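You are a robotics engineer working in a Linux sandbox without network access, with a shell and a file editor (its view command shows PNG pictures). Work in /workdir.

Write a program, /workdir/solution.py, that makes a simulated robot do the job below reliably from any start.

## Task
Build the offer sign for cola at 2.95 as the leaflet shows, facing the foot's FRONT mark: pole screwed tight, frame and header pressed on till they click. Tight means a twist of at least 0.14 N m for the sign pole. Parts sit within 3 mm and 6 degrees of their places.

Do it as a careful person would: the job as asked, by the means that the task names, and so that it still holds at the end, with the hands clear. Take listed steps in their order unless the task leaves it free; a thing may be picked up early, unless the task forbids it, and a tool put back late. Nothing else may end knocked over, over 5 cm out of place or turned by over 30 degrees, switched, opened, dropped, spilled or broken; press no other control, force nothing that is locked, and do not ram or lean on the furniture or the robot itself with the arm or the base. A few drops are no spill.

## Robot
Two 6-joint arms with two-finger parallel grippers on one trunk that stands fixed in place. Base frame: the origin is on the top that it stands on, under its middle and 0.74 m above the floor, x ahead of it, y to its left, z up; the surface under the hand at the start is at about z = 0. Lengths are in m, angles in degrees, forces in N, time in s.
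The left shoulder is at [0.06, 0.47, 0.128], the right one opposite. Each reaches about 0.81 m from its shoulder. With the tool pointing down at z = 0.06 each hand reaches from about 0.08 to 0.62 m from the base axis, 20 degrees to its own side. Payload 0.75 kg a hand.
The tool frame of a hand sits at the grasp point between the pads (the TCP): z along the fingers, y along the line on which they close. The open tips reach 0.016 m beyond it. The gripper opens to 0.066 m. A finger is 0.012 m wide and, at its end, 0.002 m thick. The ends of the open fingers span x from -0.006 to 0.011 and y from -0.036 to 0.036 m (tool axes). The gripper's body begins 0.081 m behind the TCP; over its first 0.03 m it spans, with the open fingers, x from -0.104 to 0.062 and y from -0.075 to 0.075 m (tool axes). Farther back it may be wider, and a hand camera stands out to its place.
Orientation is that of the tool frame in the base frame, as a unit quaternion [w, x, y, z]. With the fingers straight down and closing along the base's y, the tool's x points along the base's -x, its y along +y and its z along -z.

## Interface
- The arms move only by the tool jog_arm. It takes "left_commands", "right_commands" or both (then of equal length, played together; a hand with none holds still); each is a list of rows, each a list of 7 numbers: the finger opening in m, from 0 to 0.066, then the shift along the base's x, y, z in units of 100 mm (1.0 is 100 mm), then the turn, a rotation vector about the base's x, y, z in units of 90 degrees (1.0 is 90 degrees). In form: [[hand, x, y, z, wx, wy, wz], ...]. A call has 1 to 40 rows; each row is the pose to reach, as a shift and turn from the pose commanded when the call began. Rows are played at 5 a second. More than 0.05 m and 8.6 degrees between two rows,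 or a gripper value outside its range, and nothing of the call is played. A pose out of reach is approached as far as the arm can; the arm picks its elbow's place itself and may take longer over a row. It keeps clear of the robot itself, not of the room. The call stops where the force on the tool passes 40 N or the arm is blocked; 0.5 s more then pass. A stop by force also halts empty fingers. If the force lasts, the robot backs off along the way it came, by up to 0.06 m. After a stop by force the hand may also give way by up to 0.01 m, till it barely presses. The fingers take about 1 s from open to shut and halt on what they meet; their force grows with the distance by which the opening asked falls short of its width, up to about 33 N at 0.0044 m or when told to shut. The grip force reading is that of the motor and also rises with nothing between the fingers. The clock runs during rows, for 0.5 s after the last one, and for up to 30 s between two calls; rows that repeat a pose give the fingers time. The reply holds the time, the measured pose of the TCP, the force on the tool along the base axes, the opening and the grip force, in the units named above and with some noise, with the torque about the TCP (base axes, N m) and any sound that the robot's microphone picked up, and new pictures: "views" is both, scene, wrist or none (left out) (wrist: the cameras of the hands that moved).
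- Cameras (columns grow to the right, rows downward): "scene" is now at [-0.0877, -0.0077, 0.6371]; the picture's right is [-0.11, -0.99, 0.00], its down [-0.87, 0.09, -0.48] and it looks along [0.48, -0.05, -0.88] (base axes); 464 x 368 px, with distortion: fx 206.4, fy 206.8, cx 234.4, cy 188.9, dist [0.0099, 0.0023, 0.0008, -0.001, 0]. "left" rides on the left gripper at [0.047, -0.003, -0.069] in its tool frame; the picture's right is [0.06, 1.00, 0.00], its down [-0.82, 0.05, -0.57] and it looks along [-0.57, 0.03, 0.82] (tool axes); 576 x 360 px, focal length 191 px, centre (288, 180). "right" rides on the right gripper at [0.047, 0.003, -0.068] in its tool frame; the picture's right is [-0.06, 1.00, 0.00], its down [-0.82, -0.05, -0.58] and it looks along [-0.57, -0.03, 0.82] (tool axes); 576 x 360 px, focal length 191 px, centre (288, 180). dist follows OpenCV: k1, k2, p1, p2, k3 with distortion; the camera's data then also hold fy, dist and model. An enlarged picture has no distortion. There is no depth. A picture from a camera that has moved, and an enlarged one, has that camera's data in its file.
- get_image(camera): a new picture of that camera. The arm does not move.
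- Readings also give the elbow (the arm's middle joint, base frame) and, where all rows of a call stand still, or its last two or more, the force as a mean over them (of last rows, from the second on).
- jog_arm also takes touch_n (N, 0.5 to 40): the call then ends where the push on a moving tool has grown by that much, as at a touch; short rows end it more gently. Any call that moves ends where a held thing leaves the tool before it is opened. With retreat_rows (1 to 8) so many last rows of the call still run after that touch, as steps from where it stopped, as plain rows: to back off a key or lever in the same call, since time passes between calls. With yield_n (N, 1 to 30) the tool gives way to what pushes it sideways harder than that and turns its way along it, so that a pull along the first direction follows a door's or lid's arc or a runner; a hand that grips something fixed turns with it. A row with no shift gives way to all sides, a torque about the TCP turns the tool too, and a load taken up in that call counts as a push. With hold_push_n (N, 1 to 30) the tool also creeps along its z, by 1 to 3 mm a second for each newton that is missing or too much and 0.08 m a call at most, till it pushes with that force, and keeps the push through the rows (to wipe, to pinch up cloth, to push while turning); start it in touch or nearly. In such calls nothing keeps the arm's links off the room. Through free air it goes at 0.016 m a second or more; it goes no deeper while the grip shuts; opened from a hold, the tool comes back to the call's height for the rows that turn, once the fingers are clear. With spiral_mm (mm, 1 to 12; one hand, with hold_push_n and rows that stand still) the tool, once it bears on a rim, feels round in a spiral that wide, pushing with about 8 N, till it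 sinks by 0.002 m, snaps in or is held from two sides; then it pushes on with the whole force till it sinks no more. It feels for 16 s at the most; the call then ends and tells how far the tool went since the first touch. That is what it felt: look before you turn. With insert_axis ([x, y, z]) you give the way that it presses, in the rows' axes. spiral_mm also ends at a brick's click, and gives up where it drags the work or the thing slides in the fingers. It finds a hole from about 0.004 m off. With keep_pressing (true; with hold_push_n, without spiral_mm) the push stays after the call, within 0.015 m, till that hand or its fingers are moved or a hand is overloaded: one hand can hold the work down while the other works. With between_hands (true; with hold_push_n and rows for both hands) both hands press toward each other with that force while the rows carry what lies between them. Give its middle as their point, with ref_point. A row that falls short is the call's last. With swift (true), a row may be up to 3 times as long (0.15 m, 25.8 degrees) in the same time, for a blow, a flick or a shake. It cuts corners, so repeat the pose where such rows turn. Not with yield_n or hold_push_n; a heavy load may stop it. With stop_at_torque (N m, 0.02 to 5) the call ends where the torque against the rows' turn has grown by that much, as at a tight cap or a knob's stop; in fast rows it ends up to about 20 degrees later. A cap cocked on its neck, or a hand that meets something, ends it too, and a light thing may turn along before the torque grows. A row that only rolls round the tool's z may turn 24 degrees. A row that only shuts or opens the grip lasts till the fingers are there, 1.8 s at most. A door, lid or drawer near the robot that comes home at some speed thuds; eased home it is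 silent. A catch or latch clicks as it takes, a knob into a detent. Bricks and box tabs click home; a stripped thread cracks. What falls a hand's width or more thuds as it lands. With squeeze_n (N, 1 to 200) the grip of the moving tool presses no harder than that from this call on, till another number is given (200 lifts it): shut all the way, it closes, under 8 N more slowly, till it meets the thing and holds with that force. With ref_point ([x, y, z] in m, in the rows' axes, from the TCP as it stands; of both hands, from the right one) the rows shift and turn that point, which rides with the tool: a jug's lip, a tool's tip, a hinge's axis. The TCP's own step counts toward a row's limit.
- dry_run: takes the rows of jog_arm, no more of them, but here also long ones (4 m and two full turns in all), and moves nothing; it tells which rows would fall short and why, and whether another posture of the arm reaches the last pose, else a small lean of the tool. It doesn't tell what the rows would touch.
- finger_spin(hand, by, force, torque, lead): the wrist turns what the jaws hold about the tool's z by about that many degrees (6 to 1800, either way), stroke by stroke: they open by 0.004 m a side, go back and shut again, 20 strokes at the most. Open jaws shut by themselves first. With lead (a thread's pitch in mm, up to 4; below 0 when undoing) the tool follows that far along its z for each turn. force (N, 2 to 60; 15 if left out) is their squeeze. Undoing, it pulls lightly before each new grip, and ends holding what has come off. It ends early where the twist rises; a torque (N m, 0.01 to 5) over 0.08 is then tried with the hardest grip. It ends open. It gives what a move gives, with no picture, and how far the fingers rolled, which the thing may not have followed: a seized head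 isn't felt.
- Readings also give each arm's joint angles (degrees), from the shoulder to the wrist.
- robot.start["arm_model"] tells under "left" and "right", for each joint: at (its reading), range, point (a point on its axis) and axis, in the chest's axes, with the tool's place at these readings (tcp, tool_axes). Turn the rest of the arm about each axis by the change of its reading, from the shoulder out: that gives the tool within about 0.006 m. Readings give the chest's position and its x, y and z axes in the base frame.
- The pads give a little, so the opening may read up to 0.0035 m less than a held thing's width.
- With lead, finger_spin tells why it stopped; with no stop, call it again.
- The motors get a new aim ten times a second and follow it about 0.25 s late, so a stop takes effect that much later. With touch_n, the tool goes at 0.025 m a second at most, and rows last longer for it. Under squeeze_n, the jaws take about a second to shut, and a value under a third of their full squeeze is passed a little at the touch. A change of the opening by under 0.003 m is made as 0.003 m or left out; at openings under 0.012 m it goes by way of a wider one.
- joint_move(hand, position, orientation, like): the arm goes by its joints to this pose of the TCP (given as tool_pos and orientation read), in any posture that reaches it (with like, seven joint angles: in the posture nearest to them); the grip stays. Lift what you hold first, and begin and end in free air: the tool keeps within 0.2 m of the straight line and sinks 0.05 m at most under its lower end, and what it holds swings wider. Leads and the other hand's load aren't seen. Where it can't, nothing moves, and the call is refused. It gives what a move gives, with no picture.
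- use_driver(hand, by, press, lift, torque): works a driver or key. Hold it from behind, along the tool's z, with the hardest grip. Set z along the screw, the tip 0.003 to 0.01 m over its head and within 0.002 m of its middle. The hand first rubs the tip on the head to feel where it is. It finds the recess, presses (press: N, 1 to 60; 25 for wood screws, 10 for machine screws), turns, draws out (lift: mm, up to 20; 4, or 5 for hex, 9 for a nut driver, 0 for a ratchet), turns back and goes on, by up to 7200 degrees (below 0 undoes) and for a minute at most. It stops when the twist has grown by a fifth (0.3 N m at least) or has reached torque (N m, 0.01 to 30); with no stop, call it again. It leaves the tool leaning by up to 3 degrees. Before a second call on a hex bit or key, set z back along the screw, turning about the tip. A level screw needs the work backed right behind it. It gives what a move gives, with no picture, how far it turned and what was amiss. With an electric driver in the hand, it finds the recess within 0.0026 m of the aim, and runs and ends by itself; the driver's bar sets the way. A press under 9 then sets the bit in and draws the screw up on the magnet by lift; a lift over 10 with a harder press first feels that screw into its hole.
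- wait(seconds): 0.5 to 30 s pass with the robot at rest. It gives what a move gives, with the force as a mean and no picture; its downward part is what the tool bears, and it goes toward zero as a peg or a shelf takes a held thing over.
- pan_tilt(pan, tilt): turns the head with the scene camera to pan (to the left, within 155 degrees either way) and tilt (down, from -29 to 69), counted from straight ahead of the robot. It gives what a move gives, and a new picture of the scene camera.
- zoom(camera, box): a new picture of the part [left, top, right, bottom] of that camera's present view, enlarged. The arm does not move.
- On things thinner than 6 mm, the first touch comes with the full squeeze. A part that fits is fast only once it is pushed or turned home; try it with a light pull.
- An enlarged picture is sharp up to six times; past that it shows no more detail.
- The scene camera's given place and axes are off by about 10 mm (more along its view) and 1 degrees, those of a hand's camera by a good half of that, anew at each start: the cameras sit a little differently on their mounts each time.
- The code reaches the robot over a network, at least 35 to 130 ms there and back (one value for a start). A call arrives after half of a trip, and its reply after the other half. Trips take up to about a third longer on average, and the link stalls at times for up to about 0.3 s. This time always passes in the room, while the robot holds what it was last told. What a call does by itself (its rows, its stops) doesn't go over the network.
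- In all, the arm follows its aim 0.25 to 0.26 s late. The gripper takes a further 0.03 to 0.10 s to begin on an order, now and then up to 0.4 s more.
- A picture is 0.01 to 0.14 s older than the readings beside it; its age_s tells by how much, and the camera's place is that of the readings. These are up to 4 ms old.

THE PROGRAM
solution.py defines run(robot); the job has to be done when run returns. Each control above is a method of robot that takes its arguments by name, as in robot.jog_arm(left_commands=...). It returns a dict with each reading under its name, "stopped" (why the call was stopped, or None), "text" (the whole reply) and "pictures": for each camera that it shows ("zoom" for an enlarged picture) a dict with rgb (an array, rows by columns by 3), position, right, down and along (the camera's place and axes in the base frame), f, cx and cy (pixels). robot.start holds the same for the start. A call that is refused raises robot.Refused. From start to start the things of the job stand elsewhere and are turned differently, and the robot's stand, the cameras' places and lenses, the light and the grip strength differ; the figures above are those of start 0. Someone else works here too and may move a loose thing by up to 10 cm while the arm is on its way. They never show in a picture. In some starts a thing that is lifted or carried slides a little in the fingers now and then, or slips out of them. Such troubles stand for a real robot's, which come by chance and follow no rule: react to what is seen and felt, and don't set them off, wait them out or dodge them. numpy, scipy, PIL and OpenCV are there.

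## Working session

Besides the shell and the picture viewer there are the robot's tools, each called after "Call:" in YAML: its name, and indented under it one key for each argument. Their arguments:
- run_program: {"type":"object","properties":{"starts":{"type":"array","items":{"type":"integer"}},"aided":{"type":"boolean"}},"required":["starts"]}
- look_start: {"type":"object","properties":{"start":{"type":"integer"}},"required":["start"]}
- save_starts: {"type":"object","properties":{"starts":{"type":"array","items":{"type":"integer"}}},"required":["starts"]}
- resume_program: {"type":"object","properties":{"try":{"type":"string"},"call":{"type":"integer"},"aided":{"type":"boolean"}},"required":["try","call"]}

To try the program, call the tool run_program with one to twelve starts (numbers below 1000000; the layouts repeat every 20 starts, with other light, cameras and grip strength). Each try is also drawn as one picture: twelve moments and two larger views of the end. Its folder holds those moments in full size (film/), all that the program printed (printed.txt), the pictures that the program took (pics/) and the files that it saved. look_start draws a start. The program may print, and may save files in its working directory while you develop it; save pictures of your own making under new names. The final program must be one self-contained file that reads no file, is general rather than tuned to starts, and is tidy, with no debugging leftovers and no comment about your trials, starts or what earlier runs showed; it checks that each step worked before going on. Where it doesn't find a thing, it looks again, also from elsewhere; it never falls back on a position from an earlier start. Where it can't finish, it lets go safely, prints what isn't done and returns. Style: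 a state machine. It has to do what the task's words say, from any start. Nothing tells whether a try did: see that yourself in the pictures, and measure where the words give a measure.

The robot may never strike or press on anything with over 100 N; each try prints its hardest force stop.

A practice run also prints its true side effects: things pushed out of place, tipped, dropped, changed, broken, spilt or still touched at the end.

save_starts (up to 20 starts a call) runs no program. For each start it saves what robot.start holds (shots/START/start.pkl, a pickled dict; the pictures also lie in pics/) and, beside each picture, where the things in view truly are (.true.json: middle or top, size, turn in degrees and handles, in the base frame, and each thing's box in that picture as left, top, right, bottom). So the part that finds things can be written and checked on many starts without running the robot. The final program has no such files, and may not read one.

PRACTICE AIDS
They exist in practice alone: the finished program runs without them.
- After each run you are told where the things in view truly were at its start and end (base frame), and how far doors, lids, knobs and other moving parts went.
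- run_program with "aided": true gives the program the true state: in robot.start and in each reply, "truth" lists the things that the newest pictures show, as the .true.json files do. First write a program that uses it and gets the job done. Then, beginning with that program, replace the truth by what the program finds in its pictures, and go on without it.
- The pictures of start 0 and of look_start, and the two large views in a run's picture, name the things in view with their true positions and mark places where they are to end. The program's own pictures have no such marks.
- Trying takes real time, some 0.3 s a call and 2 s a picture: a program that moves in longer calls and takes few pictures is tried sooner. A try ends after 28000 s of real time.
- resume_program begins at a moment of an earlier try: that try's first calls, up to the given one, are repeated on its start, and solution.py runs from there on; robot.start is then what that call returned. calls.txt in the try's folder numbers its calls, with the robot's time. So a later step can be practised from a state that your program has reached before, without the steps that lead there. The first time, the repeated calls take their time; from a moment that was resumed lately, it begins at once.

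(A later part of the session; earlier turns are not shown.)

```bash
cd /workdir; cat src/g_cell.py
```

```text
# ---------------------------------------------------------------- moving and looking

RUN_UP = np.array([1, -1.5, -1.5, 1.5, 1.5, 3]) * DEG
FRICTION = np.array([0.25, 0.65, 0.65, 0.15, 0.3, 0.4]) * DEG
STIFFNESS = np.array([250, 280, 185, 45, 45, 10])
PARKED = {"left": at(340, 470, 260, DOWN), "right": at(340, -470, 260, DOWN)}
NEAR = spread(40, 40, 40, 20, 20, 20)
SLIP = spread(7, 0.1, 7, 0.3, 10, 0.3)
LEAN = spread(1, 1, 1, 4, 2, 1)
PAD = at(2, 0, 8)
LEAST_QUALITY = {"foot": 0.65, "holder": 0.45, "pole": 0.35}


def edge_on(T, eye):
    return abs(unit(T[:3, 3] - eye) @ T[:3, 1]) < 0.25


def blur(name, shape, T, eye):
    """The errors that a fit is prone to: along the line of sight, and in the plane of a flat part that is seen edge on."""
    errors = [np.r_[0.005 * (apply(T, shape.corners.mean(0)) - eye), 0, 0, 0]]
    if name in (*TILES, "frame", "header") and edge_on(T, eye):
        shift, angle = (12 * MM, 20 * DEG) if name in TILES else (2 * MM, 1.5 * DEG)
        errors += [np.r_[shift * T[:3, 0], 0, 0, 0], np.r_[shift * T[:3, 2], 0, 0, 0], np.r_[0, 0, 0, angle * T[:3, 1]]]
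    return np.transpose(errors) @ errors


class Trouble(Exception):
    """A step did not work."""


class Missing(Trouble):
    """A thing has to be looked for again."""

    def __init__(self, name, why="is not where it was"):
        super().__init__(f"the {name} {why}")
        self.name = name


class Cell:
    """The robot's controls in terms of true poses."""

    def __init__(self, robot):
        self.robot, self.world, self.readings = robot, World(), dict(robot.start)
        self.lens = dict(robot.start["pictures"])
        self.command = {hand: self.reading(hand) for hand in HANDS}
        self.lead = {hand: np.array([0.3, -0.9, 0.5, 0, -1, 0.6]) * DEG for hand in HANDS}
        self.drag = {hand: np.zeros(6) for hand in HANDS}
        self.opening, self.grasp, self.clicked = {hand: 0.066 for hand in HANDS}, {}, False
        self.nominal = {hand: inv(self.reading(hand)) @ read_camera(self.lens[hand]) for hand in HANDS}
        self.nominal["scene"] = read_camera(self.lens["scene"])
        self.take(robot.start)

    def reading(self, hand):
        w, x, y, z = self.readings[hand + "_orientation"]
        return pose(self.readings[hand + "_tool_pos"], Rotation.from_quat([x, y, z, w]).as_matrix())

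    def width(self, hand):
        return self.readings[hand + "_width"]

    def take(self, reply):
        self.readings.update(reply)
        self.clicked |= "snap" in reply.get("text", "")
        for hand in HANDS:
            if hand + "_tool_pos" in reply:
                self.world.joints[hand] = joints_for(hand, self.reading(hand))
        return reply

    def call(self, control, **arguments):
        return self.take(getattr(self.robot, control)(**arguments))

    def posture(self, hand):
        return self.world.joints[hand] + self.world.x[self.world.zero[hand]]

    def aims(self, hand, joints):
        """The commands that take the joints truly through these angles, against their sag and friction."""
        commands = []
        for before, q in zip([self.posture(hand), *joints], joints):
            self.drag[hand] = np.clip(self.drag[hand] + q - before, -FRICTION, FRICTION)
            commands.append(tool_at(hand, q - self.world.x[self.world.zero[hand]] + self.lead[hand] + self.drag[hand]))
        return commands

    def play(self, hand, poses, **options):
        """Commands these poses, one a row."""
        for first in range(0, len(poses), 40):
            part = poses[first:first + 40]
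            rows = [[self.opening[hand], *map(float, offset(T, self.command[hand]) / np.repeat([0.1, np.pi / 2], 3))] for T in part]
            before = self.world.joints[hand]
            reply = self.call("jog_arm", **{hand + "_commands": rows}, **options)
            self.world.loosen(hand, np.abs(self.world.joints[hand] - before).max() + 2 * DEG)
            self.command[hand] = self.reading(hand) if reply["stopped"] else part[-1]
            if "out of reach" in reply["text"] and not reply["stopped"]:
                self.command_anew(hand)
                raise Trouble(f"the {hand} arm fell short")
            if reply["stopped"]:
                break
        return reply

    def command_anew(self, hand):
        """After a row that fell short, the commanded pose is unknown: this sets it to a known one."""
        T = self.command[hand] = at(z=10) @ self.reading(hand)
        x, y, z, w = map(float, Rotation.from_matrix(T[:3, :3]).as_quat())
        self.call("joint_move", hand=hand, position=T[:3, 3].tolist(), orientation=[w, x, y, z], like=self.readings[hand + "_joint angles"])

    def follow(self, hand, poses, shift, angle=4 * DEG, **options):
        """Passes through poses at a pace of so many metres and radians a row, starting and ending softly."""
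        poses = [self.command[hand], *poses]
        steps = np.array([offset(B, A) for A, B in zip(poses, poses[1:])])
        cost = np.maximum(np.linalg.norm(steps[:, :3], axis=1) / shift, np.linalg.norm(steps[:, 3:], axis=1) / angle)
        cost = np.r_[0, np.cumsum(cost + 1e-9)]
        pace = np.ones(int(cost[-1]) + 2)
        pace[[0, -1]] = 0.5
        rows = []
        for c in np.cumsum(pace) / pace.sum() * cost[-1]:
            i = min(np.searchsorted(cost, c) - 1, len(steps) - 1)
            rows.append(moved(poses[i], steps[i] * (c - cost[i]) / (cost[i + 1] - cost[i])))
        return self.play(hand, rows, **options)

    def go(self, hand, joints, shift, angle=4 * DEG):
        if self.follow(hand, self.aims(hand, joints), shift, angle)["stopped"]:
            raise Trouble(f"the {hand} arm was stopped")

    def line(self, hand, T, pace=0.012):
        self.go(hand, [joints_for(hand, T)], pace)

    def travel(self, hand, T):
        """Takes the tool to a pose by a free path."""
        space = self.space(hand)
        routes = (space.path(self.posture(hand), joints_for(hand, T), margin) for margin in (0.025, 0.025, 0.015))
        route = next((route for route in routes if route is not None), None)
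        if route is None:
            raise Trouble(f"the {hand} arm has no free way")
        pace = 0.7 if self.world.carried(hand) else 1
        self.go(hand, np.vstack([space.sweep(a, b) for a, b in zip(route, route[1:])]), 0.04 * pace, 7.5 * DEG * pace)
        self.correct(hand, T, 0.8)

    def correct(self, hand, T, gain):
        """Learns the joints' sag from how the tool, in free air, has missed the pose that it went to."""
        self.lead[hand] = np.clip(self.lead[hand] + gain * (joints_for(hand, T) - self.posture(hand)), -5 * DEG, 5 * DEG)

    def park(self, hand):
        if not self.is_at(hand, PARKED[hand], NEAR):
            self.travel(hand, PARKED[hand])

    def withdraw(self, hand):
        """Leaves whatever the hand is near, lifting a load and drawing empty fingers back, and parks it."""
        T = self.world.place(hand)
        away = at(z=50) @ T if self.world.carried(hand) else T @ at(z=-50)
        if not self.is_at(hand, PARKED[hand], NEAR) and ease(joints_for(hand, away)) > 0:
            self.line(hand, away)
        self.park(hand)

    def is_at(self, hand, T, tolerance, point=np.eye(4)):
        """Whether a point of the tool is within the tolerance, in its own axes, of where this pose puts it."""
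        return (np.abs(offset(inv(T @ point) @ self.world.place(hand) @ point, np.eye(4))) <= tolerance).all()

    def arrive(self, hand, T, way, tolerance, point=np.eye(4)):
        """Comes to a pose through a free one.

        Each try runs up from the same side, so that the joints' friction repeats and can be allowed for.
        """
        goal, free = joints_for(hand, T), joints_for(hand, way)
        if ease(goal) < -3:
            raise Trouble(f"the {hand} arm does not reach")
        for attempt in range(7):
            self.go(hand, [free, free + RUN_UP, free, goal], 0.012, 2 * DEG)
            if self.is_at(hand, T, tolerance, point):
                return
            if attempt > 1 and not self.is_at(hand, T, 10 * tolerance, point):
                raise Trouble(f"the {hand} arm is held back")
            self.correct(hand, T, 0.4 if attempt > 1 or self.is_at(hand, T, 3 * tolerance, point) else 0.9)

    def push(self, hand, T, force):
        """Commands a pose and so much beyond it as the soft joints need to push there with this force."""
        q = joints_for(hand, T)
        slope = (tool_at(hand, q + 1e-6 * np.eye(6))[:, :3, 3] - T[:3, 3]) / 1e-6
        return self.follow(hand, self.aims(hand, [q + slope @ force / STIFFNESS]), 0.003)

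    def roll(self, hand, angle, step, **options):
        """Rolls the tool about its z, so many degrees a row. Tells whether it was stopped."""
        start, count = self.command[hand], int(abs(angle) / step) + 1
        poses = [start @ at(R=rz(angle * (i + 1) / count)) for i in range(count)]
        rows = int(160 / step)
        return any(self.play(hand, poses[i:i + rows], **options)["stopped"] for i in range(0, count, rows))

    def grip(self, hand, opening, **options):
        self.opening[hand] = min(float(opening), 0.066)
        self.play(hand, [self.command[hand]] * 2, **options)
        return self.width(hand)

    def holds(self, hand):
        width = self.grasp[hand].width
        return max(width - 0.005, 0.001) < self.width(hand) < width + 0.003

    def arm(self, hand):
        return arm_boxes(hand, self.posture(hand), self.width(hand))

    def solids(self, without=()):
        """The fixtures and the things that stand about."""
        world = self.world
        return FIXTURES + [(world.place(name), thing.shape.hull) for name, thing in world.things.items()
                           if len(thing.shape.hull) and not {*without, *HANDS} & {*world.lineage(name)}]

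    def space(self, hand):
        """The room that an arm has with what it carries."""
        world, other = self.world, OTHER[hand]
        load = [apply(world.relative(name), skin(SHAPES[name].hull, 0.012)) for name in world.carried(hand)]
        solids = self.solids() + self.arm(other) + [(world.place(name), SHAPES[name].hull) for name in world.carried(other)]
        return Space(hand, np.vstack([hand_points(self.width(hand)), *load]), solids)

    def turn_head(self, pan):
        self.lens["scene"] = self.call("pan_tilt", pan=pan, tilt=60)["pictures"]["scene"]
        self.nominal["scene"] = read_camera(self.lens["scene"])

    def picture(self, camera, points, margin):
        """An enlarged picture that holds these points; None where they are out of view."""
        lens = self.lens[camera]
        height, width = lens["rgb"].shape[:2]
        Q = apply(inv(self.world.camera(camera, self.nominal[camera])), points)
        Q = Q[Q[:, 2] > 0.02]
        if not len(Q):
            return None
        uv, border = Q[:, :2] / Q[:, 2:] * lens["f"] + [lens["cx"], lens["cy"]], margin * lens["f"] / Q[:, 2:]
        size = np.array([width, height])
        lo, hi = np.maximum((uv - border).min(0), 0), np.minimum((uv + border).max(0), size)
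        if (hi <= lo).any():
            return None
        half = size / 2 * np.clip(((hi - lo) / size).max(), 1 / 6, 0.99)
        middle = np.clip((lo + hi) / 2, half, size - half)
        return self.call("zoom", camera=camera, box=[*map(float, middle - half), *map(float, middle + half)])["pictures"]["zoom"]

    def view(self, camera, picture, name, alone=False):
        """A picture for finding a thing in, knowing what blocks the sight (alone: but for what rides on it)."""
        world = self.world
        blockers = [(thing.shape, world.place(other)) for other, thing in world.things.items()
                    if len(thing.shape.hull) and other != name and not (alone and name in world.lineage(other))]
        blockers += [(Shape(np.c_[boxes.reshape(-1, 6) / MM, np.zeros(len(boxes))]), T)
                     for hand in HANDS if hand != camera for T, boxes in self.arm(hand)]
        view = View(picture, world.camera(camera, self.nominal[camera]), blockers)
        if camera in HANDS and name in SHAPES:
            for side, shadow in itertools.product((-1, 1), FINGER_SHADOWS):
                if name in world.riders(camera):
                    blockers.append((Convex((shadow + [0, self.grasp[camera].width / 2 + MM, 0]) * [1, side, 1]), world.place(camera)))
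                else:
                    view.cover(apply(world.place(camera), (shadow + [0, self.width(camera) / 2, 0]) * [1, side, 1]))
        return view

    def sight(self, camera, names, detail=None):
        """Looks at things in a picture of them all, and in one of some points of detail. Gives those that it finds."""
        world = self.world
        self.call("wait", seconds=0.5)
        doubt = max(np.diag(world.expect(name, camera, self.nominal[camera])[1])[:3].max() for name in names)
        corners = np.vstack([apply(world.place(name), world.things[name].shape.corners) for name in names])
        pictures = [self.picture(camera, points, 3 * np.sqrt(doubt) + 4 * MM) for points in (corners, detail) if points is not None]
        pictures = [picture for picture in pictures if picture is not None]
        return [name for name in names if pictures and
                self.absorb(camera, name, [self.view(camera, picture, name) for picture in pictures], LEAST_QUALITY.get(name, 0.5))]

    def shifts(self, name, eye):
        """Where a part may have got to unnoticed: a pose on its parent, the spread round it, and the quality that proves it."""
        thing = self.world.things[name]
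        if thing.parent == "holder":
            return [(thing.reference, LEAN, 0.6)]
        if name not in SHAPES or thing.parent not in HANDS or (name in TILES and edge_on(self.world.place(name), eye)):
            return []
        twists = () if edge_on(self.world.place(name), eye) else (-20, 20, -40, 40, -60, 60)
        return [(thing.reference, SLIP, 0)] + [(PAD @ at(R=ry(twist)) @ inv(PAD) @ thing.reference, SLIP, 0.7) for twist in twists]

    def absorb(self, camera, name, views, least):
        """Fits a thing to views of it and, if it is there, learns from them."""
        world, thing, eye = self.world, self.world.things[name], views[0].T[:3, 3]

        def attempt(reference, slack):
            thing.reference = reference
            J, covariance = world.expect(name, camera, self.nominal[camera])
            covariance += J[:, thing.index] * slack ** 2 @ J[:, thing.index].T
            return locate(views, thing.shape, world.place(name), covariance), J, covariance, reference, slack

        best = attempt(thing.reference, 0)
        for reference, slack, proof in self.shifts(name, eye):
            if best[0].quality < 0.8:
                other = attempt(reference, slack)
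                best = other if other[0].quality > max(best[0].quality + 0.1, least, proof) else best
        fit, J, covariance, thing.reference, slack = best
        if fit.quality >= least:
            world.doubt(name, slack)
            world.learn(name, J, covariance, fit, blur(name, thing.shape, fit.T, eye))
        return fit.quality >= least

    def reads(self, camera, name):
        """Sets right, by its print, which way round a tile is. Tells whether the print showed."""
        thing, T = self.world.things[name], self.world.place(name)
        picture = self.picture(camera, apply(T, thing.shape.corners), 0.01)
        if picture is None:
            return False
        view, flips = self.view(camera, picture, name), thing.shape.flips()
        shifts = [at(x, 0, z) for x, z in itertools.product((0, -1, 1, -2, 2), repeat=2)]
        credits = [view.credit(thing.shape, T @ flip @ shifts).max() for flip in flips]
        thing.reference = thing.reference @ flips[np.argmax(credits)]
        return max(credits) > 0.1

    def find_fingers(self, hand):
        """Learns where the hand's camera sits from its view of the fingertips."""
        self.world.put(hand + " fingers", fingers(self.width(hand)), hand, np.eye(4), spread(0.3, 0.2, 0.3, 0.3, 0.3, 0.2))
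        return bool(self.sight(hand, [hand + " fingers"]))
```

```bash
cd /workdir; cat src/h_fallen.py src/i_survey.py
```

```text
# ---------------------------------------------------------------- how a fallen part can lie

FACES_DOWN = np.array([rx(0), rx(90), rx(180), rx(-90), ry(90), ry(-90)])


class Changes:
    """Where a view differs from a picture that was taken before a part was lifted from between these corners."""

    def __init__(self, view, before, corners):
        difference = cv2.GaussianBlur(view.image - View(before, view.T).image, (0, 0), 1)
        size = np.linalg.norm(difference - np.median(difference, axis=(0, 1)), axis=2)
        self.view, self.map = view.explain(), cv2.dilate(np.uint8(size > 3 * np.median(size) + 3), np.ones((3, 3)))
        cv2.fillConvexPoly(self.map, cv2.convexHull(view.project(corners)[0].astype(np.int32)), 1)

    def spots(self):
        """The middle and the radius of each patch of the table that has changed."""
        count, labels = cv2.connectedComponents(cv2.morphologyEx(self.map, cv2.MORPH_OPEN, np.ones((6, 6))))
        found = [self.view.ground(np.argwhere(labels == i)[:, ::-1], 0.015) for i in range(1, count)]
        spots = [((points.min(0) + points.max(0)) / 2, np.ptp(points, axis=0).max() / 2) for points in found]
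        return [(middle, radius) for middle, radius in spots if -0.1 < middle[0] < 0.65 and abs(middle[1]) < 0.55]

    def allow(self, points):
        """At which of these points something new may be: where it has changed, or out of sight."""
        uv, depth = self.view.project(points)
        return (self.map[self.view.pixels(uv)] > 0) | ~self.view.shows(uv, depth)


class Ground:
    """How a shape comes to rest on the table and on what stands there, by a map of their heights."""

    def __init__(self, shape, solids):
        self.shape, self.points = shape, skin(shape.hull, max(shape.size / 15, 0.007))
        self.centre, self.heights = self.points.mean(0), np.zeros((1000, 1000), np.float32)
        for corners in (apply(T, list(itertools.product(*box))) for T, boxes in solids for box in boxes):
            if corners[:, 2].min() < 0.04:
                layer = cv2.fillConvexPoly(0 * self.heights, cv2.convexHull(self.cells(corners[:, :2])), corners[:, 2].max())
                core = cv2.erode(layer, np.ones((5, 5)))
                self.heights = np.maximum(self.heights, core if core.any() else layer)

    @staticmethod
    def cells(xy):
        return np.clip(500 * xy + 500.5, 0, 999).astype(np.int32)

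    def drop(self, xy, R):
        """How high the shape's centre stays when it is let down at these places, so turned."""
        turned = (np.float32(R).reshape(-1, 3) @ np.float32(self.points - self.centre).T).reshape(len(R), 3, -1)
        cells = self.cells(turned[:, :2] + np.float32(xy)[..., None])
        return (self.heights.take(1000 * cells[:, 1] + cells[:, 0]) - turned[:, 2]).max(1)

    def settle(self, xy, R, angles):
        """The poses that the shape reaches from there by tipping, in steps of these angles, while its centre sinks."""
        z = self.drop(xy, R)
        for angle, axis, side in itertools.product(angles, range(3), (1, -1)):
            tipped = R @ turn(axis, side * angle * DEG)
            height = self.drop(xy, tipped)
            sinks = height < z - 0.01 * MM * angle
            R, z = np.where(sinks[:, None, None], tipped, R), np.where(sinks, height, z)
        poses = np.tile(np.eye(4), (len(R), 1, 1))
        poses[:, :3, :3], poses[:, :3, 3] = R, np.c_[xy, z] - R @ self.centre
        return poses

    def middles(self, poses):
        return apply(poses, [self.centre])[:, 0]

    def flipped(self, T):
        """The resting poses that take up about the same room as this one."""
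        poses = T @ np.array(self.shape.flips())
        return self.settle(self.middles(poses)[:, :2], poses[:, :3, :3], (12, 6, 3, 1.5, 0.7) if self.shape.tint else ())

    def scatter(self, middle, reach, count):
        """Resting poses round a place: half of them tumbled, half set on a face. A round shape keeps its y level."""
        heading, slope, roll, *xy = RANDOM.uniform(-1, 1, (5, count))
        xy, R = middle[:2] + reach * np.transpose(xy), turn(2, np.pi * heading)
        tumbled = turn(1, np.arccos(slope)) @ turn(2, np.pi * roll * (len(self.shape.lo) > 0))
        return np.vstack([self.settle(xy, R @ tumbled, (24, 24, 24, 12, 6, 3, 1.5)), self.settle(xy, R @ RANDOM.choice(FACES_DOWN, count), (3,))])

    def vary(self, poses, shift):
        """Resting poses about this far from the given ones."""
        steps = RANDOM.normal(0, shift, (len(poses), 5))
        R = rot(steps[:, 2:] * [0.5, 0.5, 1.5] / self.shape.size) @ poses[:, :3, :3]
        return self.settle(self.middles(poses)[:, :2] + 0.7 * steps[:, :2], R, (6, 6, 6, 3, 1.5, 0.7))


class Rummage:
    """The search of one view for a fallen part, by its outline, its colour and what has changed on the table."""

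    def __init__(self, view, ground, colour, changes):
        self.view, self.ground, self.shape, self.changes = view.explain(), ground, ground.shape, changes
        self.coloured = colour(*np.moveaxis(view.image + 1, 2, 0))
        self.inside = ground.centre + 0.8 * (ground.points[np.linspace(0, len(ground.points) - 1, 48).astype(int)] - ground.centre)

    def support(self, poses):
        """For each pose, the share of the part that shows, and how much of that has its colour and is new."""
        points = apply(poses, self.inside)
        uv, depth = self.view.project(points)
        shown, right = self.view.shows(uv, depth), self.coloured[self.view.pixels(uv)] & (self.changes.allow(points) if self.changes else True)
        return shown.mean(1), (shown & right).sum(1) / (shown.sum(1) + 1)

    def breadth(self, poses):
        """Less than 1 where a tile is seen nearly edge on, for then any line would pass for it."""
        facing = np.abs((unit(self.ground.middles(poses) - self.view.T[:3, 3]) * poses[:, :3, 1]).sum(1))
        return np.minimum(facing / 0.25 + (np.ptp(self.ground.points[:, 1]) > 5 * MM), 1)

    def agreement(self, poses, blur):
        """How well the picture shows the part at each of many poses, within a blur in metres."""
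        view, depth = self.view, np.median(self.view.project(poses[:, :3, 3])[1])
        maps = view.edge_maps(self.shape.tint, int(np.clip(0.6 * blur * view.f / depth, 1, 15)))
        eyes = np.einsum("nij,ni->nj", poses[:, :3, :3], view.T[:3, 3] - poses[:, :3, 3])
        aspects, scores = np.round(3 * unit(eyes - self.ground.centre)) @ [1, 7, 49], np.zeros(len(poses))
        for alike in (aspects == aspect for aspect in np.unique(aspects)):
            *edges, kind = self.shape.edges(eyes[alike].mean(0), self.shape.size / 20)
            uv, depth, normal, length = view.trace(poses[alike], *(a[kind == OUTLINE] for a in edges))
            shown = length * view.shows(uv, depth)
            scores[alike] = (maps[(sector(normal), *view.pixels(uv))] * shown).sum(1) / ((0.6 * shown + 0.4 * length).sum(1) + 10)
        return scores * self.support(poses)[1] * self.breadth(poses)

    def guesses(self, middle, reach, keep=6):
        """Distinct resting poses near a place that agree best with the picture."""
        poses = self.ground.scatter(middle, reach, int(np.clip(3e6 * reach ** 2, 6000, 30000)))
        for blur, parents in ((6 * MM, 300), (3 * MM, 100), (2 * MM, 30)):
            poses = poses[np.argsort(-self.agreement(poses, blur))[:parents]]
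            poses = np.vstack([poses, self.ground.vary(poses[np.arange(3000) % parents], blur)])
        poses, found = poses[np.argsort(-self.agreement(poses, 1.5 * MM))], []
        while len(poses) and len(found) < keep:
            found.append(poses[0])
            poses = poses[np.linalg.norm(self.ground.middles(poses) - self.ground.middles(poses[:1]), axis=1) > 4 * MM]
        return found


# ---------------------------------------------------------------- finding things on the table

AREA = np.array([(x, y, 0) for x in (0.02, 0.55) for y in (-0.5, 0.47)])
HAND_LOOKOUTS = ((230, 180, 270, 20), (200, 180, 240, 0), (300, 180, 260, 60), (280, 300, 270, 20))
WIDE_PLACES = ((-40, 55), (40, 55))
NARROW_PLACES = ((-52, 0), (0, 0), (52, 0), (-30, -55), (30, -55))
FALLEN = spread(3, 3, 2, 3, 3, 3)
SEATED = spread(1.5, 1, 3, 3, 3, 5)

# How a thing looks from afar: the ways it can rest, the step of the headings to try, its colour
# (as shares of the table's; None where only its contours show), and its area in m^2.
Looks = namedtuple("Looks", "rests step colour area")
LOOKS = {
    "foot": Looks([np.eye(3)], 180, lambda r, g, b: (r < 0.5) & (b < 0.5) & (r < 1.3 * b), 0.016),
    "holder": Looks([np.eye(3)], 45, lambda r, g, b: (r > 1.45 * b) & (g > 1.1 * b) & (g < 2.2 * b), 0.018),
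    "frame": Looks([np.eye(3), rx(98.4), rx(-97.8)], 180, lambda r, g, b: (r > 1.8 * g) & (g < 1.5 * b), 0.012),
    "header": Looks([np.eye(3), rx(90), rx(180)], 180, lambda r, g, b: (g > 2 * b) & (r > 2 * b), 0.006),
    "pole": Looks([np.eye(3), ry(94.6)], 30, None, 0.003),
}


def pale(r, g, b):
    return np.maximum(r, g) < 1.4 * b


def resting(shape, R):
    """The pose in which a shape, so turned, rests on the table round the origin."""
    points = shape.ridges(2 * MM)[0] @ R.T
    middle = (points.min(0) + points.max(0)) / 2
    return pose([-middle[0], -middle[1], -min(points[:, 2].min(), 0) if R[2, 2] > 0.99 else -points[:, 2].min()], R)


def patches(view, looks):
    """The patches of a view with about a thing's colour and size: their middles and headings, the likeliest first."""
    if looks.colour:
        found = looks.colour(*np.moveaxis(view.image / np.median(view.image[view.mask > 0], axis=0), 2, 0))
    else:
        grey, known = view.image.mean(2), view.mask.astype(np.float32)
        ground = cv2.GaussianBlur(grey * known, (0, 0), 3) / (cv2.GaussianBlur(known, (0, 0), 3) + 1e-6)
        busy = cv2.GaussianBlur(np.abs(grey - ground) * known, (0, 0), 1.5) > 0.022 * np.median(grey)
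        disc = cv2.getStructuringElement(cv2.MORPH_ELLIPSE, (9, 9))
        found = cv2.morphologyEx(cv2.morphologyEx(busy * view.mask, cv2.MORPH_CLOSE, disc[2:-2, 2:-2]), cv2.MORPH_OPEN, disc) > 0
    count, labels = cv2.connectedComponents(cv2.morphologyEx(found * view.mask, cv2.MORPH_CLOSE, np.ones((3, 3))))
    result = []
    for label_ in range(1, count):
        points = view.ground(np.argwhere(labels == label_)[:, ::-1], 0.015)
        middle, sight = points.mean(0), points.mean(0) - view.T[:3, 3]
        share = len(points) * (sight @ view.T[:3, 2]) ** 3 / (view.f ** 2 * abs(sight[2])) / looks.area
        if 0.2 < share < 3 and min(np.linalg.norm(middle - SHOULDER[hand]) for hand in HANDS) < 0.7 and middle[0] > -0.08:
            along = np.linalg.eigh(np.cov(points[:, :2].T))[1][:, 1]
            result.append((abs(np.log(share)), middle * [1, 1, 0], np.arctan2(along[1], along[0]) / DEG % 180 - 180))
    return [patch[1:] for patch in sorted(result, key=lambda patch: patch[0])]


def wide_tiles(view, holder):
    """How purple (above 0) or green (below) the two wide places of the holder look."""
    faces = [[(x + dx, y - 2, z) for dx in range(-28, 29, 8) for z in (55, 62, 69)] for x, y in WIDE_PLACES]
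    uv = view.project(apply(holder, np.array(faces) * MM))[0].astype(np.float32)
    r, g, b = np.moveaxis(cv2.remap(view.image, uv, None, cv2.INTER_LINEAR, borderMode=cv2.BORDER_REPLICATE) + 1, 2, 0)
    return np.median(np.where(g > r, r - g, np.maximum(b - g, 0)) / (r + g + b), axis=1)


def evidence(view, name, fit):
    """How well a fitted pose explains the picture. The holder's way round shows in the colours of its wide tiles."""
    return fit.quality + (2 * np.minimum(np.abs(wide_tiles(view, fit.T)), 0.1).sum() if name == "holder" else 0)


# One way that a thing may lie: the pose that a view shows, and the pose on a parent, with its spread, to start from.
Option = namedtuple("Option", "score found view parent T sigma")
score = operator.attrgetter("score")


class Survey:
    """Finds things anew, wherever they lie. Of a part that may have fallen it keeps the last known place."""

    def __init__(self, cell):
        self.cell, self.world, self.fallen, self.slots = cell, cell.world, {}, {}
        self.before, self.changes, self.tried = None, None, []

    def clear_sight(self):
        """Parks the arms. Tells whether the scene camera is exposed well enough to be of use."""
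        for hand in HANDS:
            self.cell.park(hand)
        return 25 < np.median(self.cell.lens["scene"]["rgb"]) < 235

    def remember(self, name):
        """Keeps a picture of the table from before a part is lifted."""
        if name not in self.fallen and self.clear_sight():
            self.before = self.cell.picture("scene", AREA, 1), apply(self.world.place(name), SHAPES[name].corners)

    def lookouts(self):
        """Takes up one point of view after the other and gives its camera."""
        if self.clear_sight():
            yield "scene"
            for pan in () if self.before else (25, -25, 0):
                self.cell.turn_head(pan)
                yield "scene"
        for hand, side in zip(HANDS, (1, -1)):
            if not self.world.carried(hand):
                self.cell.grip(hand, 0.066)
                for x, y, z, tilt in HAND_LOOKOUTS:
                    self.cell.travel(hand, at(x, side * y, z, ry(-tilt) @ DOWN))
                    yield hand
                self.cell.park(hand)

    def find(self, name):
        if name in self.fallen:
            return self.find_fallen(name)
        search = {"leaflet": self.find_leaflet, "tiles": self.read_tiles}.get(name, lambda camera: self.find_part(camera, name))
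        return any(search(camera) for camera in self.lookouts())

    def find_leaflet(self, camera):
        view = self.cell.view(camera, self.cell.picture(camera, np.vstack([AREA, AREA + [0.2, 0, 0.3]]), 0), "leaflet")
        design = SHAPES["leaflet"].prints[0]
        best = np.array([450, 0, -90])
        for reach, count in (((250, 450, 30), 30000), ((20, 20, 8), 2000), ((6, 6, 3), 2000)):
            tries = best + RANDOM.uniform(-1, 1, (count, 3)) * reach
            scores = np.concatenate([view.likeness(design, [at(x, y, 0, rz(yaw)) for x, y, yaw in part])
                                     for part in np.split(tries, count // 2000)])
            best = tries[scores.argmax()]
        if scores.max() > 0.6:
            self.world.put("leaflet", SHAPES["leaflet"], None, at(*best[:2], 0, rz(best[2])), spread(10, 10, 1, 1, 1, 2))
        return scores.max() > 0.6

    def overview(self, camera, name):
        """A view of the whole work area in which the robot and the other known things are left out."""
        view = self.cell.view(camera, self.cell.picture(camera, AREA, 0), name, alone=True)
        arms = [solid for hand in HANDS if hand != camera for solid in self.cell.arm(hand)]
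        for T, boxes in self.cell.solids(without=[name]) + arms:
            for box in boxes + np.array([-4, 4]) * MM:
                corners = apply(T, list(itertools.product(*box)))
                if view.project(corners)[1].min() > 0.05:
                    view.cover(corners)
        return view

    def find_part(self, camera, name):
        return self.examine(camera, name, patches(self.overview(camera, name), LOOKS[name])[:4])

    def spots(self, name):
        """Where a fallen part may be (middle, reach), the likeliest first."""
        size, seat, last = SHAPES[name].size, SEATS[name], self.fallen[name]
        spots = [(middle, 0.02 + abs(radius - size / 2)) for middle, radius in self.changes.spots() if radius > 0.3 * size] if self.changes else []
        spots += [(last * [1, 1, 0], 0.08), (apply(self.world.place(seat.parent) @ seat.T, SHAPES[name].corners.mean(0)), 0.04)]
        spots += [(self.world.place(thing)[:3, 3], 0.11) for thing in ("foot", "holder")]
        return sorted(spots, key=lambda spot: spot[1] + np.linalg.norm((spot[0] - last)[:2]) / 4)

    def find_fallen(self, name):
        """Searches each spot with the scene camera and then, or at once where that has misled, with each hand's from the side."""
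        cell = self.cell
        if self.clear_sight() and self.before:
            self.changes = Changes(cell.view("scene", cell.picture("scene", AREA, 1), name), *self.before)
            if len(self.tried) % 2 == 0 and self.rummage("scene", name, self.spots(name)):
                return True
        for middle, reach in self.spots(name):
            left = unit(np.cross(Z, middle - cell.nominal["scene"][:3, 3]))
            for hand, side in list(zip(HANDS, (left, -left)))[::1 if middle[1] > 0 else -1]:
                cell.park(OTHER[hand])
                if look_out(cell, hand, middle, [unit(side + Z)], 1000 * SHAPES[name].size + 110) == hand and self.rummage(hand, name, [(middle, reach)]):
                    return True
        return False

    def lose(self, name):
        """Forgets where a part is, but for the last known place, and notes that place if it was sought there in vain."""
        middle = apply(self.world.place(name), SHAPES[name].corners.mean(0))
        self.tried = self.tried + [middle] if name in self.fallen else []
        self.fallen.setdefault(name, middle)
        del self.world.things[name]

    def confirm(self, camera, name):
        """Takes a closer look at a loose thing, with an open mind as to which way round it is."""
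        if name in self.fallen:
            return self.rummage(camera, name, [(apply(self.world.place(name), SHAPES[name].corners.mean(0)), 0.02)])
        T = max((self.world.place(name) @ inv(resting(SHAPES[name], R)) for R in LOOKS[name].rests), key=lambda T: T[2, 2])
        return self.examine(camera, name, [(T[:3, 3] * [1, 1, 0], yaw_of(T))])

    def option(self, camera, name, view, parent, T, sigma, former):
        """Fits a thing to a view from a pose on a parent. The way round in which it was last seen counts for a little more."""
        world, shape = self.world, SHAPES[name]
        world.put(name, shape, parent, T, sigma)
        fit = locate([view], shape, world.place(name), world.expect(name, camera, self.cell.nominal[camera])[1])
        as_before = former is not None and former.parent is None and np.linalg.norm(offset(fit.T, former.reference)[3:]) < 30 * DEG
        return Option(evidence(view, name, fit) + 0.08 * as_before, fit.T, view, parent, T, sigma)

    def adopt(self, camera, name, options, least, former):
        """Takes the best of the options if it is good enough; else the thing stays as it was."""
        best = max(options, key=score, default=None)
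        if best is None or best.score < least:
            self.world.things.pop(name, None)
            self.world.things.update({name: former} if former else {})
            return False
        self.world.put(name, SHAPES[name], best.parent, best.T, best.sigma)
        return self.cell.absorb(camera, name, [best.view], 0)

    def examine(self, camera, name, places):
        """Tries each way that a thing can rest on the table at each place (middle, heading)."""
        cell, shape, looks, former = self.cell, SHAPES[name], LOOKS[name], self.world.things.get(name)
        sigma, options = spread(0.1 * shape.size / MM, 0.1 * shape.size / MM, 0.3, 0.3, 0.3, min(0.4 * looks.step, 12)), []
        for middle, heading in places:
            picture = cell.picture(camera, middle[None] + [0, 0, 0.02], shape.size / 2 + 0.035)
            if picture is None:
                continue
            view = cell.view(camera, picture, name, alone=True)
            for R in looks.rests:
                for yaw in [0] if name in ("pole", "header") and abs(R[2, 2]) > 0.99 else range(0, 360, looks.step):
                    option = self.option(camera, name, view, None, pose(middle, rz(heading + yaw)) @ resting(shape, R), sigma, former)
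                    T = option.found @ inv(resting(shape, R))
                    options.append(option._replace(T=pose([*T[:2, 3], 0], rz(yaw_of(T))) @ resting(shape, R)))
            if max(map(score, options)) > 0.8:
                break
        return self.adopt(camera, name, options, LEAST_QUALITY.get(name, 0.5) + 0.05, former)

    def ways(self, camera, name, picture, middle, reach, former):
        """The ways that a fallen part may lie by one picture: round a spot, as it was last seen, in its seat and in its slot."""
        cell, world, shape = self.cell, self.world, SHAPES[name]
        world.things.pop(name, None)
        for thing in ("foot", "holder"):
            world.doubt(thing, spread(1, 1, 0, 0, 0, 1))
            cell.absorb(camera, thing, [cell.view(camera, picture, thing)], LEAST_QUALITY[thing])
        ground = Ground(shape, cell.solids())
        search = Rummage(cell.view(camera, picture, name), ground, name in LOOKS and LOOKS[name].colour or pale, self.changes)

        def option(T, parent=None):
            result = self.option(camera, name, search.view, parent, T, SEATED if parent else FALLEN, former)
            poses = (at(z=2) @ result.found)[None]
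            (shown,), (right,) = search.support(poses)
            tried = [np.linalg.norm(ground.middles(poses) - place) < 0.015 for place in self.tried]
            weight = min(1, shown / (0.2 if parent else 0.6)) * min(1, right / 0.7) * (1 if former else search.breadth(poses)[0])
            return result._replace(score=result.score * weight - 0.08 * sum(tried))

        best = max(map(option, search.guesses(middle, reach) + ([former.reference] if former else [])), key=score)
        homes = [(SEATS[name].T, SEATS[name].parent)] + ([(self.slots[name], "holder")] if name in TILES else [])
        return [best, *map(option, ground.flipped(best.found)), *itertools.starmap(option, homes)]

    def rummage(self, camera, name, spots):
        """Looks for a fallen part round each spot (middle, reach)."""
        former, least, options = self.world.things.get(name), LEAST_QUALITY.get(name, 0.5), []
        for middle, reach in spots:
            picture = self.cell.picture(camera, middle[None], reach + 0.6 * SHAPES[name].size)
            if picture is not None and max(map(score, options), default=0) < least + 0.3:
                options += self.ways(camera, name, picture, middle, reach, former)
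        return self.adopt(camera, name, options, least + (0 if former else 0.1), former)

    def read_tiles(self, camera):
        """Tells which tile stands in which place of the holder."""
        cell, world = self.cell, self.world
        if not self.confirm(camera, "holder"):
            return False
        holder = world.place("holder")
        view = cell.view(camera, cell.picture(camera, apply(holder, SHAPES["holder"].corners * [1, 1, 3.5]), 0.01), "holder")
        shifts = list(itertools.product(range(-4, 5), range(-8, 9)))
        scores = np.array([[view.likeness(SHAPES[name].prints[0], [holder @ at(x + dx, y, 10 + dz) for dx, dz in shifts]).max()
                            for x, y in NARROW_PLACES] for name in NUMBERS])
        order = max(itertools.permutations(range(5)), key=lambda order: scores[range(5), order].sum())
        purple = wide_tiles(view, holder)
        if scores[range(5), order].min() < 0.6 or np.ptp(purple) < 0.05:
            return False
        places = [WIDE_PLACES[purple.argmax()], WIDE_PLACES[purple.argmin()], *(NARROW_PLACES[i] for i in order)]
        for name, (x, y) in zip(TILES, places):
            self.slots[name] = at(x, y, 10)
            world.put(name, SHAPES[name], "holder", self.slots[name], spread(0.5, 0.3, 0.3, 1, 0.5, 0.5))
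        return True
```

```bash
cd /workdir; cat src/j_plan.py
```

```text
# ---------------------------------------------------------------- grasps and plans

# In the leaflet's order: where each part goes on its parent, how far above that (mm) it begins to
# enter, how far to each side the fit reaches, how far along the parent it keeps aside on its way
# down past posts and neighbours, and whether it has to be pressed till it clicks.
Seat = namedtuple("Seat", "parent T entry reach berth clicks")
SEATS = {
    "pole": Seat("foot", at(z=22), 9, 18, 0, False),
    "frame": Seat("foot", at(z=80), 12, 30, 0, True),
    "cola": Seat("frame", at(-60.3, 0, 18), 44, 42, 7, False),
    "two": Seat("frame", at(-5.1, 0, 18), 44, 26, 3, False),
    "nine": Seat("frame", at(39.1, 0, 18), 44, 26, 0, False),
    "five": Seat("frame", at(77.3, 0, 18), 44, 26, -3.5, False),
    "header": Seat("frame", at(z=77), 8, 106, 0, True),
}
TILTS = (0, -15, 15, -30, 30, -45, 45)
HAND_OVER = 5

# The tool's pose in the part's frame, the part's width there, the opening with which
# the fingers come round it, and whether it can be mounted so.
Grasp = namedtuple("Grasp", "T width opening cost mounts")
Step = namedtuple("Step", "state hand grasp T")


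def pinches(points, closing, pointing, tilts, width, cost=0.0, mounts=False, spare=20):
    """Grasps with the pads' middle at these points (mm), each way round and tilted about the closing line."""
    return [Grasp(at(*point, np.c_[np.cross(side * closing, pointing), side * closing, pointing] @ ry(tilt)) @ inv(PAD),
                  width * MM, (width + spare) * MM, cost + (tilt / 50) ** 2, mounts)
            for point in points for side in (1, -1) for tilt in tilts]


def tile_grasps(half):
    """By the faces from above, from the sides and from below; by the edges for a tile that lies."""
    edge = half - 7
    grasps = (pinches([(0, 0, 60)], Y, -Z, TILTS, 4, mounts=True)
              + pinches([(-edge, 0, 59), (edge, 0, 59)], Y, -Z, TILTS, 4, edge / 10, mounts=True)
              + pinches([(0, 0, 6)], Y, Z, (0, -30, 30), 4, 1.5))
    for side in (1, -1):
        grasps += pinches([(side * edge, 0, 14)], Y, -side * X, (0, -30, 30), 4, 0.5)
        if half < 25:
            grasps += pinches([(0, side * 4.5, z) for z in (20, 33)], X, -side * Y, TILTS, 2 * half, 2.0)
            grasps += pinches([(0, side * 4.5, z) for z in (8, 33, 58)], X, -side * Y, TILTS, 2 * half, 5.0, spare=8)
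        else:
            grasps += [grasp for closing in (X, Z) for grasp in pinches([(0, side * 4.5, 33)], closing, -side * Y, TILTS[:5], 66, 30.0, spare=0)]
    return grasps


def pole_grasps():
    tilts = (0, -30, 30, -45, 45, -60, 60, -75, 75, -90, 90)
    grasps = [grasp for roll in range(30, 180, 30) for grasp in pinches([(0, 0, 44)], rz(roll) @ Y, -Z, tilts, 22, mounts=True)]
    for spare, cost in ((20, 0), (4, 2)):
        grasps += pinches([(0, 0, 44)], Y, -Z, tilts, 22, cost, True, spare)
        grasps += pinches([(0, 0, 9)], Y, X, TILTS[:3], 29, cost, False, spare) + pinches([(0, 0, 9)], Y, -X, TILTS[:3], 29, cost, False, spare)
    return grasps


GRASPS = {
    "pole": pole_grasps(),
    "frame": (pinches([(0, 0, 14)], Y, -Z, (0, -10, 10), 24, mounts=True)
              + pinches([(-80, 0, 14), (80, 0, 14)], Y, -Z, TILTS, 24, 0.5)
              + pinches([(58.2, 0.2, 52)], Y, -Z, TILTS, 11.6)
              + pinches([(x, 14.2, 9) for x in (-65, -40, 40, 65)], Z, -Y, TILTS[:3], 18, 1.0)
              + pinches([(x, -7, 9) for x in (-60, 39)], Z, Y, TILTS[:3], 18, 1.0)),
    "header": (pinches([(0, 0, 27)], Y, -Z, TILTS, 16, mounts=True)
               + pinches([(-60, 0, 27), (60, 0, 27)], Y, -Z, TILTS, 16)
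               + pinches([(-60, 0, 11), (60, 0, 11)], Y, Z, TILTS, 16)
               + [grasp for side in (1, -1)
                  for grasp in pinches([(x, side * 3.5, 19) for x in (-65, -45, 45, 65)], Z, -side * Y, TILTS[:5], 38, 0.5)]),
    "cola": tile_grasps(33),
    **{name: tile_grasps(16) for name in ("two", "nine", "five")},
}


def rate(cell, hand, poses, opening, solids):
    """The cost of standing at these poses, which grows as the joints' range or the room runs out."""
    q = joints_for(hand, np.array(poses))
    easy = ease(q - cell.world.x[cell.world.zero[hand]]).min()
    if easy < 3:
        return np.inf
    fingertips = Space(hand, finger_points(opening), solids).clearance(q, -MM).min()
    palm = Space(hand, PALM_SKIN, solids).clearance(q).min()
    if fingertips < -4 * MM or palm < 4 * MM:
        return np.inf
    room = np.array([easy / 14, q[:, 2].min() / (90 * DEG), fingertips / 0.01, palm / 0.03])
    return 3 * (np.maximum(1 - room, 0) ** 2).sum() + 10 * (fingertips < 1.5 * MM) + 6 * (easy < 8)


class Planner:
    """Chooses the hands and grasps by which one part gets to its seat, handing it over where needed."""

    def __init__(self, cell, name):
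        self.cell, self.world, self.name = cell, cell.world, name
        self.solids, self.hull = cell.solids(without=[name]), [(np.eye(4), SHAPES[name].hull)]
        self.grasps = [grasp for grasp in GRASPS[name] if gap(apply(grasp.T, PALM_SKIN), self.hull) > 0.003]
        self.rates, self.meetings = {}, {}

    def rate(self, hand, poses, opening):
        key = (hand, opening, (np.round(poses, 4) + 0.0).tobytes())
        if key not in self.rates:
            self.rates[key] = rate(self.cell, hand, poses, opening, self.solids)
        return self.rates[key]

    def pick_cost(self, hand, grasp):
        T = self.world.place(self.name) @ grasp.T
        return self.rate(hand, [T, T @ at(z=-45), T @ at(z=-90), at(z=50) @ T], grasp.opening)

    def mounting(self, hand, grasp):
        """The cost of mounting with this grasp, and the best way round for the part on its parent."""
        seat, options = SEATS[self.name], [(np.inf, None)]
        for yaw in range(0, 360, 30) if self.name == "pole" else [0]:
            S = seat.T @ at(R=rz(yaw))
            T = self.world.place(seat.parent) @ S @ grasp.T
            if grasp.mounts and self.rate(hand, [T], grasp.width - MM) < np.inf:
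                options.append((self.rate(hand, [T, T @ at(z=-45), at(z=seat.entry + 45) @ T], grasp.opening), S))
        return min(options, key=lambda option: option[0])

    def meeting(self, giver, first, second):
        """The part's pose at which it can pass from the first grasp to the other hand's second, or None."""
        taker = OTHER[giver]
        tools = {giver: np.array([first.T @ at(z=-back) for back in (0, 25, 50)]),
                 taker: np.array([second.T @ at(z=-back) for back in (0, 45, 90)])}
        for (a, b), (grasp, other) in zip(((giver, taker), (taker, giver)), ((first, second), (second, first))):
            if gap(apply(tools[a], hand_points(grasp.opening)), [(other.T, hand_boxes(other.opening))]).min() < 0.012:
                return None
        wrists = {hand: apply(tools[hand][0], -HAND_LENGTH * Z) for hand in HANDS}
        middle, across = (first.T[:3, 3] + second.T[:3, 3]) / 2, unit(wrists["left"] - wrists["right"])
        ahead = unit(np.cross(across, wrists["left"] - middle + 1e-4))
        R = rot(RANDOM.uniform(-1, 1, (1500, 3)) * [0.5, 1.2, 0.6]) @ np.array([ahead, across, np.cross(ahead, across)])
        T = np.tile(np.eye(4), (len(R), 1, 1))
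        T[:, :3, :3], T[:, :3, 3] = R, RANDOM.uniform((0.2, -0.12, 0.2), (0.42, 0.12, 0.34), (len(R), 3)) - R @ middle
        q = {hand: joints_for(hand, T[:, None] @ tools[hand]) for hand in HANDS}
        easy = np.minimum(*(ease(q[hand]).min(1) for hand in HANDS))
        for i in np.argsort(-easy)[:60]:
            load = apply(T[i], skin(SHAPES[self.name].hull, 0.02))
            if easy[i] > 10 and gap(load, self.solids) > 0.04 and all(
                    Space(hand, hand_points(0.04), self.solids).clearance(q[hand][i]).min() > 0.035 and
                    Space(hand, PALM_SKIN, arm_boxes(OTHER[hand], q[OTHER[hand]][i, 0], 0.04)[1:]).clearance(q[hand][i]).min() > 0.035
                    for hand in HANDS):
                return T[i]
        return None

    def can_meet(self, giver, i, j):
        if (giver, i, j) not in self.meetings:
            self.meetings[giver, i, j] = self.meeting(giver, self.grasps[i], self.grasps[j])
        return self.meetings[giver, i, j] is not None

    def cheapest(self, firsts, mounts, takes):
        """The cheapest chain of holds (hand, grasp number) from a first one, by hand-overs to those of takes, to one that mounts."""
        least = {hand: min(HAND_OVER + self.grasps[i].cost + mounts[hand, i] for i in takes) for hand in HANDS}
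        queue, reached = [], set()

        def add(cost, chain):
            hand, i = chain[-1]
            cost += HAND_OVER + self.grasps[i].cost
            heapq.heappush(queue, (cost + min(least[OTHER[hand]], HAND_OVER + least[hand]), cost, chain, False))
            heapq.heappush(queue, (cost + mounts[hand, i], cost, chain, True))

        for hold, cost in firsts.items():
            add(cost, [hold])
        while queue and queue[0][0] < np.inf:
            _, cost, chain, done = heapq.heappop(queue)
            if (done or chain[-1] not in reached) and (len(chain) == 1 or self.can_meet(*chain[-2], chain[-1][1])):
                if done:
                    return chain
                reached.add(chain[-1])
                for i in takes:
                    add(cost, chain + [(OTHER[chain[-1][0]], i)])
        raise Missing(self.name, "cannot be brought to its place from where it is")

    def next_step(self, show=False):
        """The first step of the cheapest plan (show: of one in which the other hand gets to see the held part)."""
        holder, grasps = self.world.things[self.name].parent, self.grasps
        takes = [i for i, grasp in enumerate(grasps) if grasp.opening > grasp.width]
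        if holder in HANDS:
            grasps.append(self.cell.grasp[holder]._replace(T=inv(self.world.relative(self.name))))
        holds, held = list(itertools.product(HANDS, range(len(grasps)))), (holder, len(grasps) - 1)
        mounts = {(hand, i): self.mounting(hand, grasps[i])[0] for hand, i in holds}
        if holder in HANDS:
            firsts, mounts[held] = {held: 0}, np.inf if show else mounts[held] / 2
        else:
            firsts = {(hand, i): self.pick_cost(hand, grasps[i]) for hand, i in holds}
        (hand, i), *rest = self.cheapest(firsts, mounts, takes)
        if holder not in HANDS:
            return Step("pick", hand, grasps[i], None)
        if not rest:
            return Step("mount", hand, grasps[i], self.mounting(hand, grasps[i])[1])
        return Step("hand_over", OTHER[hand], grasps[rest[0][1]], self.meetings[hand, i, rest[0][1]])


def look_out(cell, hand, target, sides, distance=130):
    """Sets a hand where it sees a point as nearly as it can from one of these sides, and gives its camera; else the scene camera stands in."""
    cell.grip(hand, 0.066)
    space = cell.space(hand)
    T = np.array([pose(target, rz(heading) @ ry(90 + dip) @ rz(roll)) @ at(z=-back)
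                  for heading in range(0, 360, 10) for dip in (20, 35, 50) for roll in (0, 180) for back in (distance, distance + 50)])
    q, sights = joints_for(hand, T), apply(T, [[0.047, 0, -0.069]]) - target
    order = np.argsort(np.maximum(30 - ease(q), 0) / 100 - (np.array(sides) @ unit(sights[:, 0]).T).max(0))
    clear = (i for i in order if ease(q[i]) > 12 and space.clearance(q[i])[0] > 0.045
             and gap(target + np.linspace(0.45, 1, 10)[:, None] * sights[i], space.solids) > 0.02)
    for i in itertools.islice(clear, 0, 30, 5):
        if space.path(cell.posture(hand), q[i]) is not None:
            cell.travel(hand, T[i])
            return hand
    return "scene"


def round_collar(hand, foot, roll):
    """The upright tool pose with the pads round the pole's collar, at this angle of the last joint."""
    q = joints_for(hand, pose(apply(foot, 40 * MM * Z), DOWN))
    return tool_at(hand, np.r_[q[:5], roll * DEG]) @ at(x=-1)


def screwing(cell):
    """The hand that screws the pole best, and the angles of its last joint between which it turns freely."""
    solids, rolls, options = cell.solids(without=["pole"]), range(-150, 151, 30), []
    for hand in HANDS:
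        poses = [round_collar(hand, cell.world.place("foot"), roll) for roll in rolls]
        costs = [rate(cell, hand, [T, T @ at(z=-90)], 0.056, solids) for T in poses]
        options += [(max(costs[i:j + 1]) - (j - i), hand, rolls[i], rolls[j]) for i in range(len(rolls)) for j in range(i + 2, len(rolls))]
    if min(options)[0] == np.inf:
        raise Trouble("no hand can turn the pole")
    return min(options)[1:]


def free_place(cell, hand):
    """A tool pose, leaning as now, at which the hand's load is down on a clear part of the table."""
    space, R = cell.space(hand), cell.world.place(hand)[:3, :3]
    height = 2 * MM - (space.points @ R.T)[:, 2].min()
    for x, y, yaw in RANDOM.uniform((0.1, -0.45, -180), (0.5, 0.45, 180), (300, 3)):
        T = pose((x, y, height), rz(yaw) @ R)
        q = joints_for(hand, np.array([T, at(z=60) @ T]))
        if ease(q).min() > 10 and space.clearance(q, -1).min() > 0.03:
            return T
    raise Trouble("there is no room to set the part down")
```

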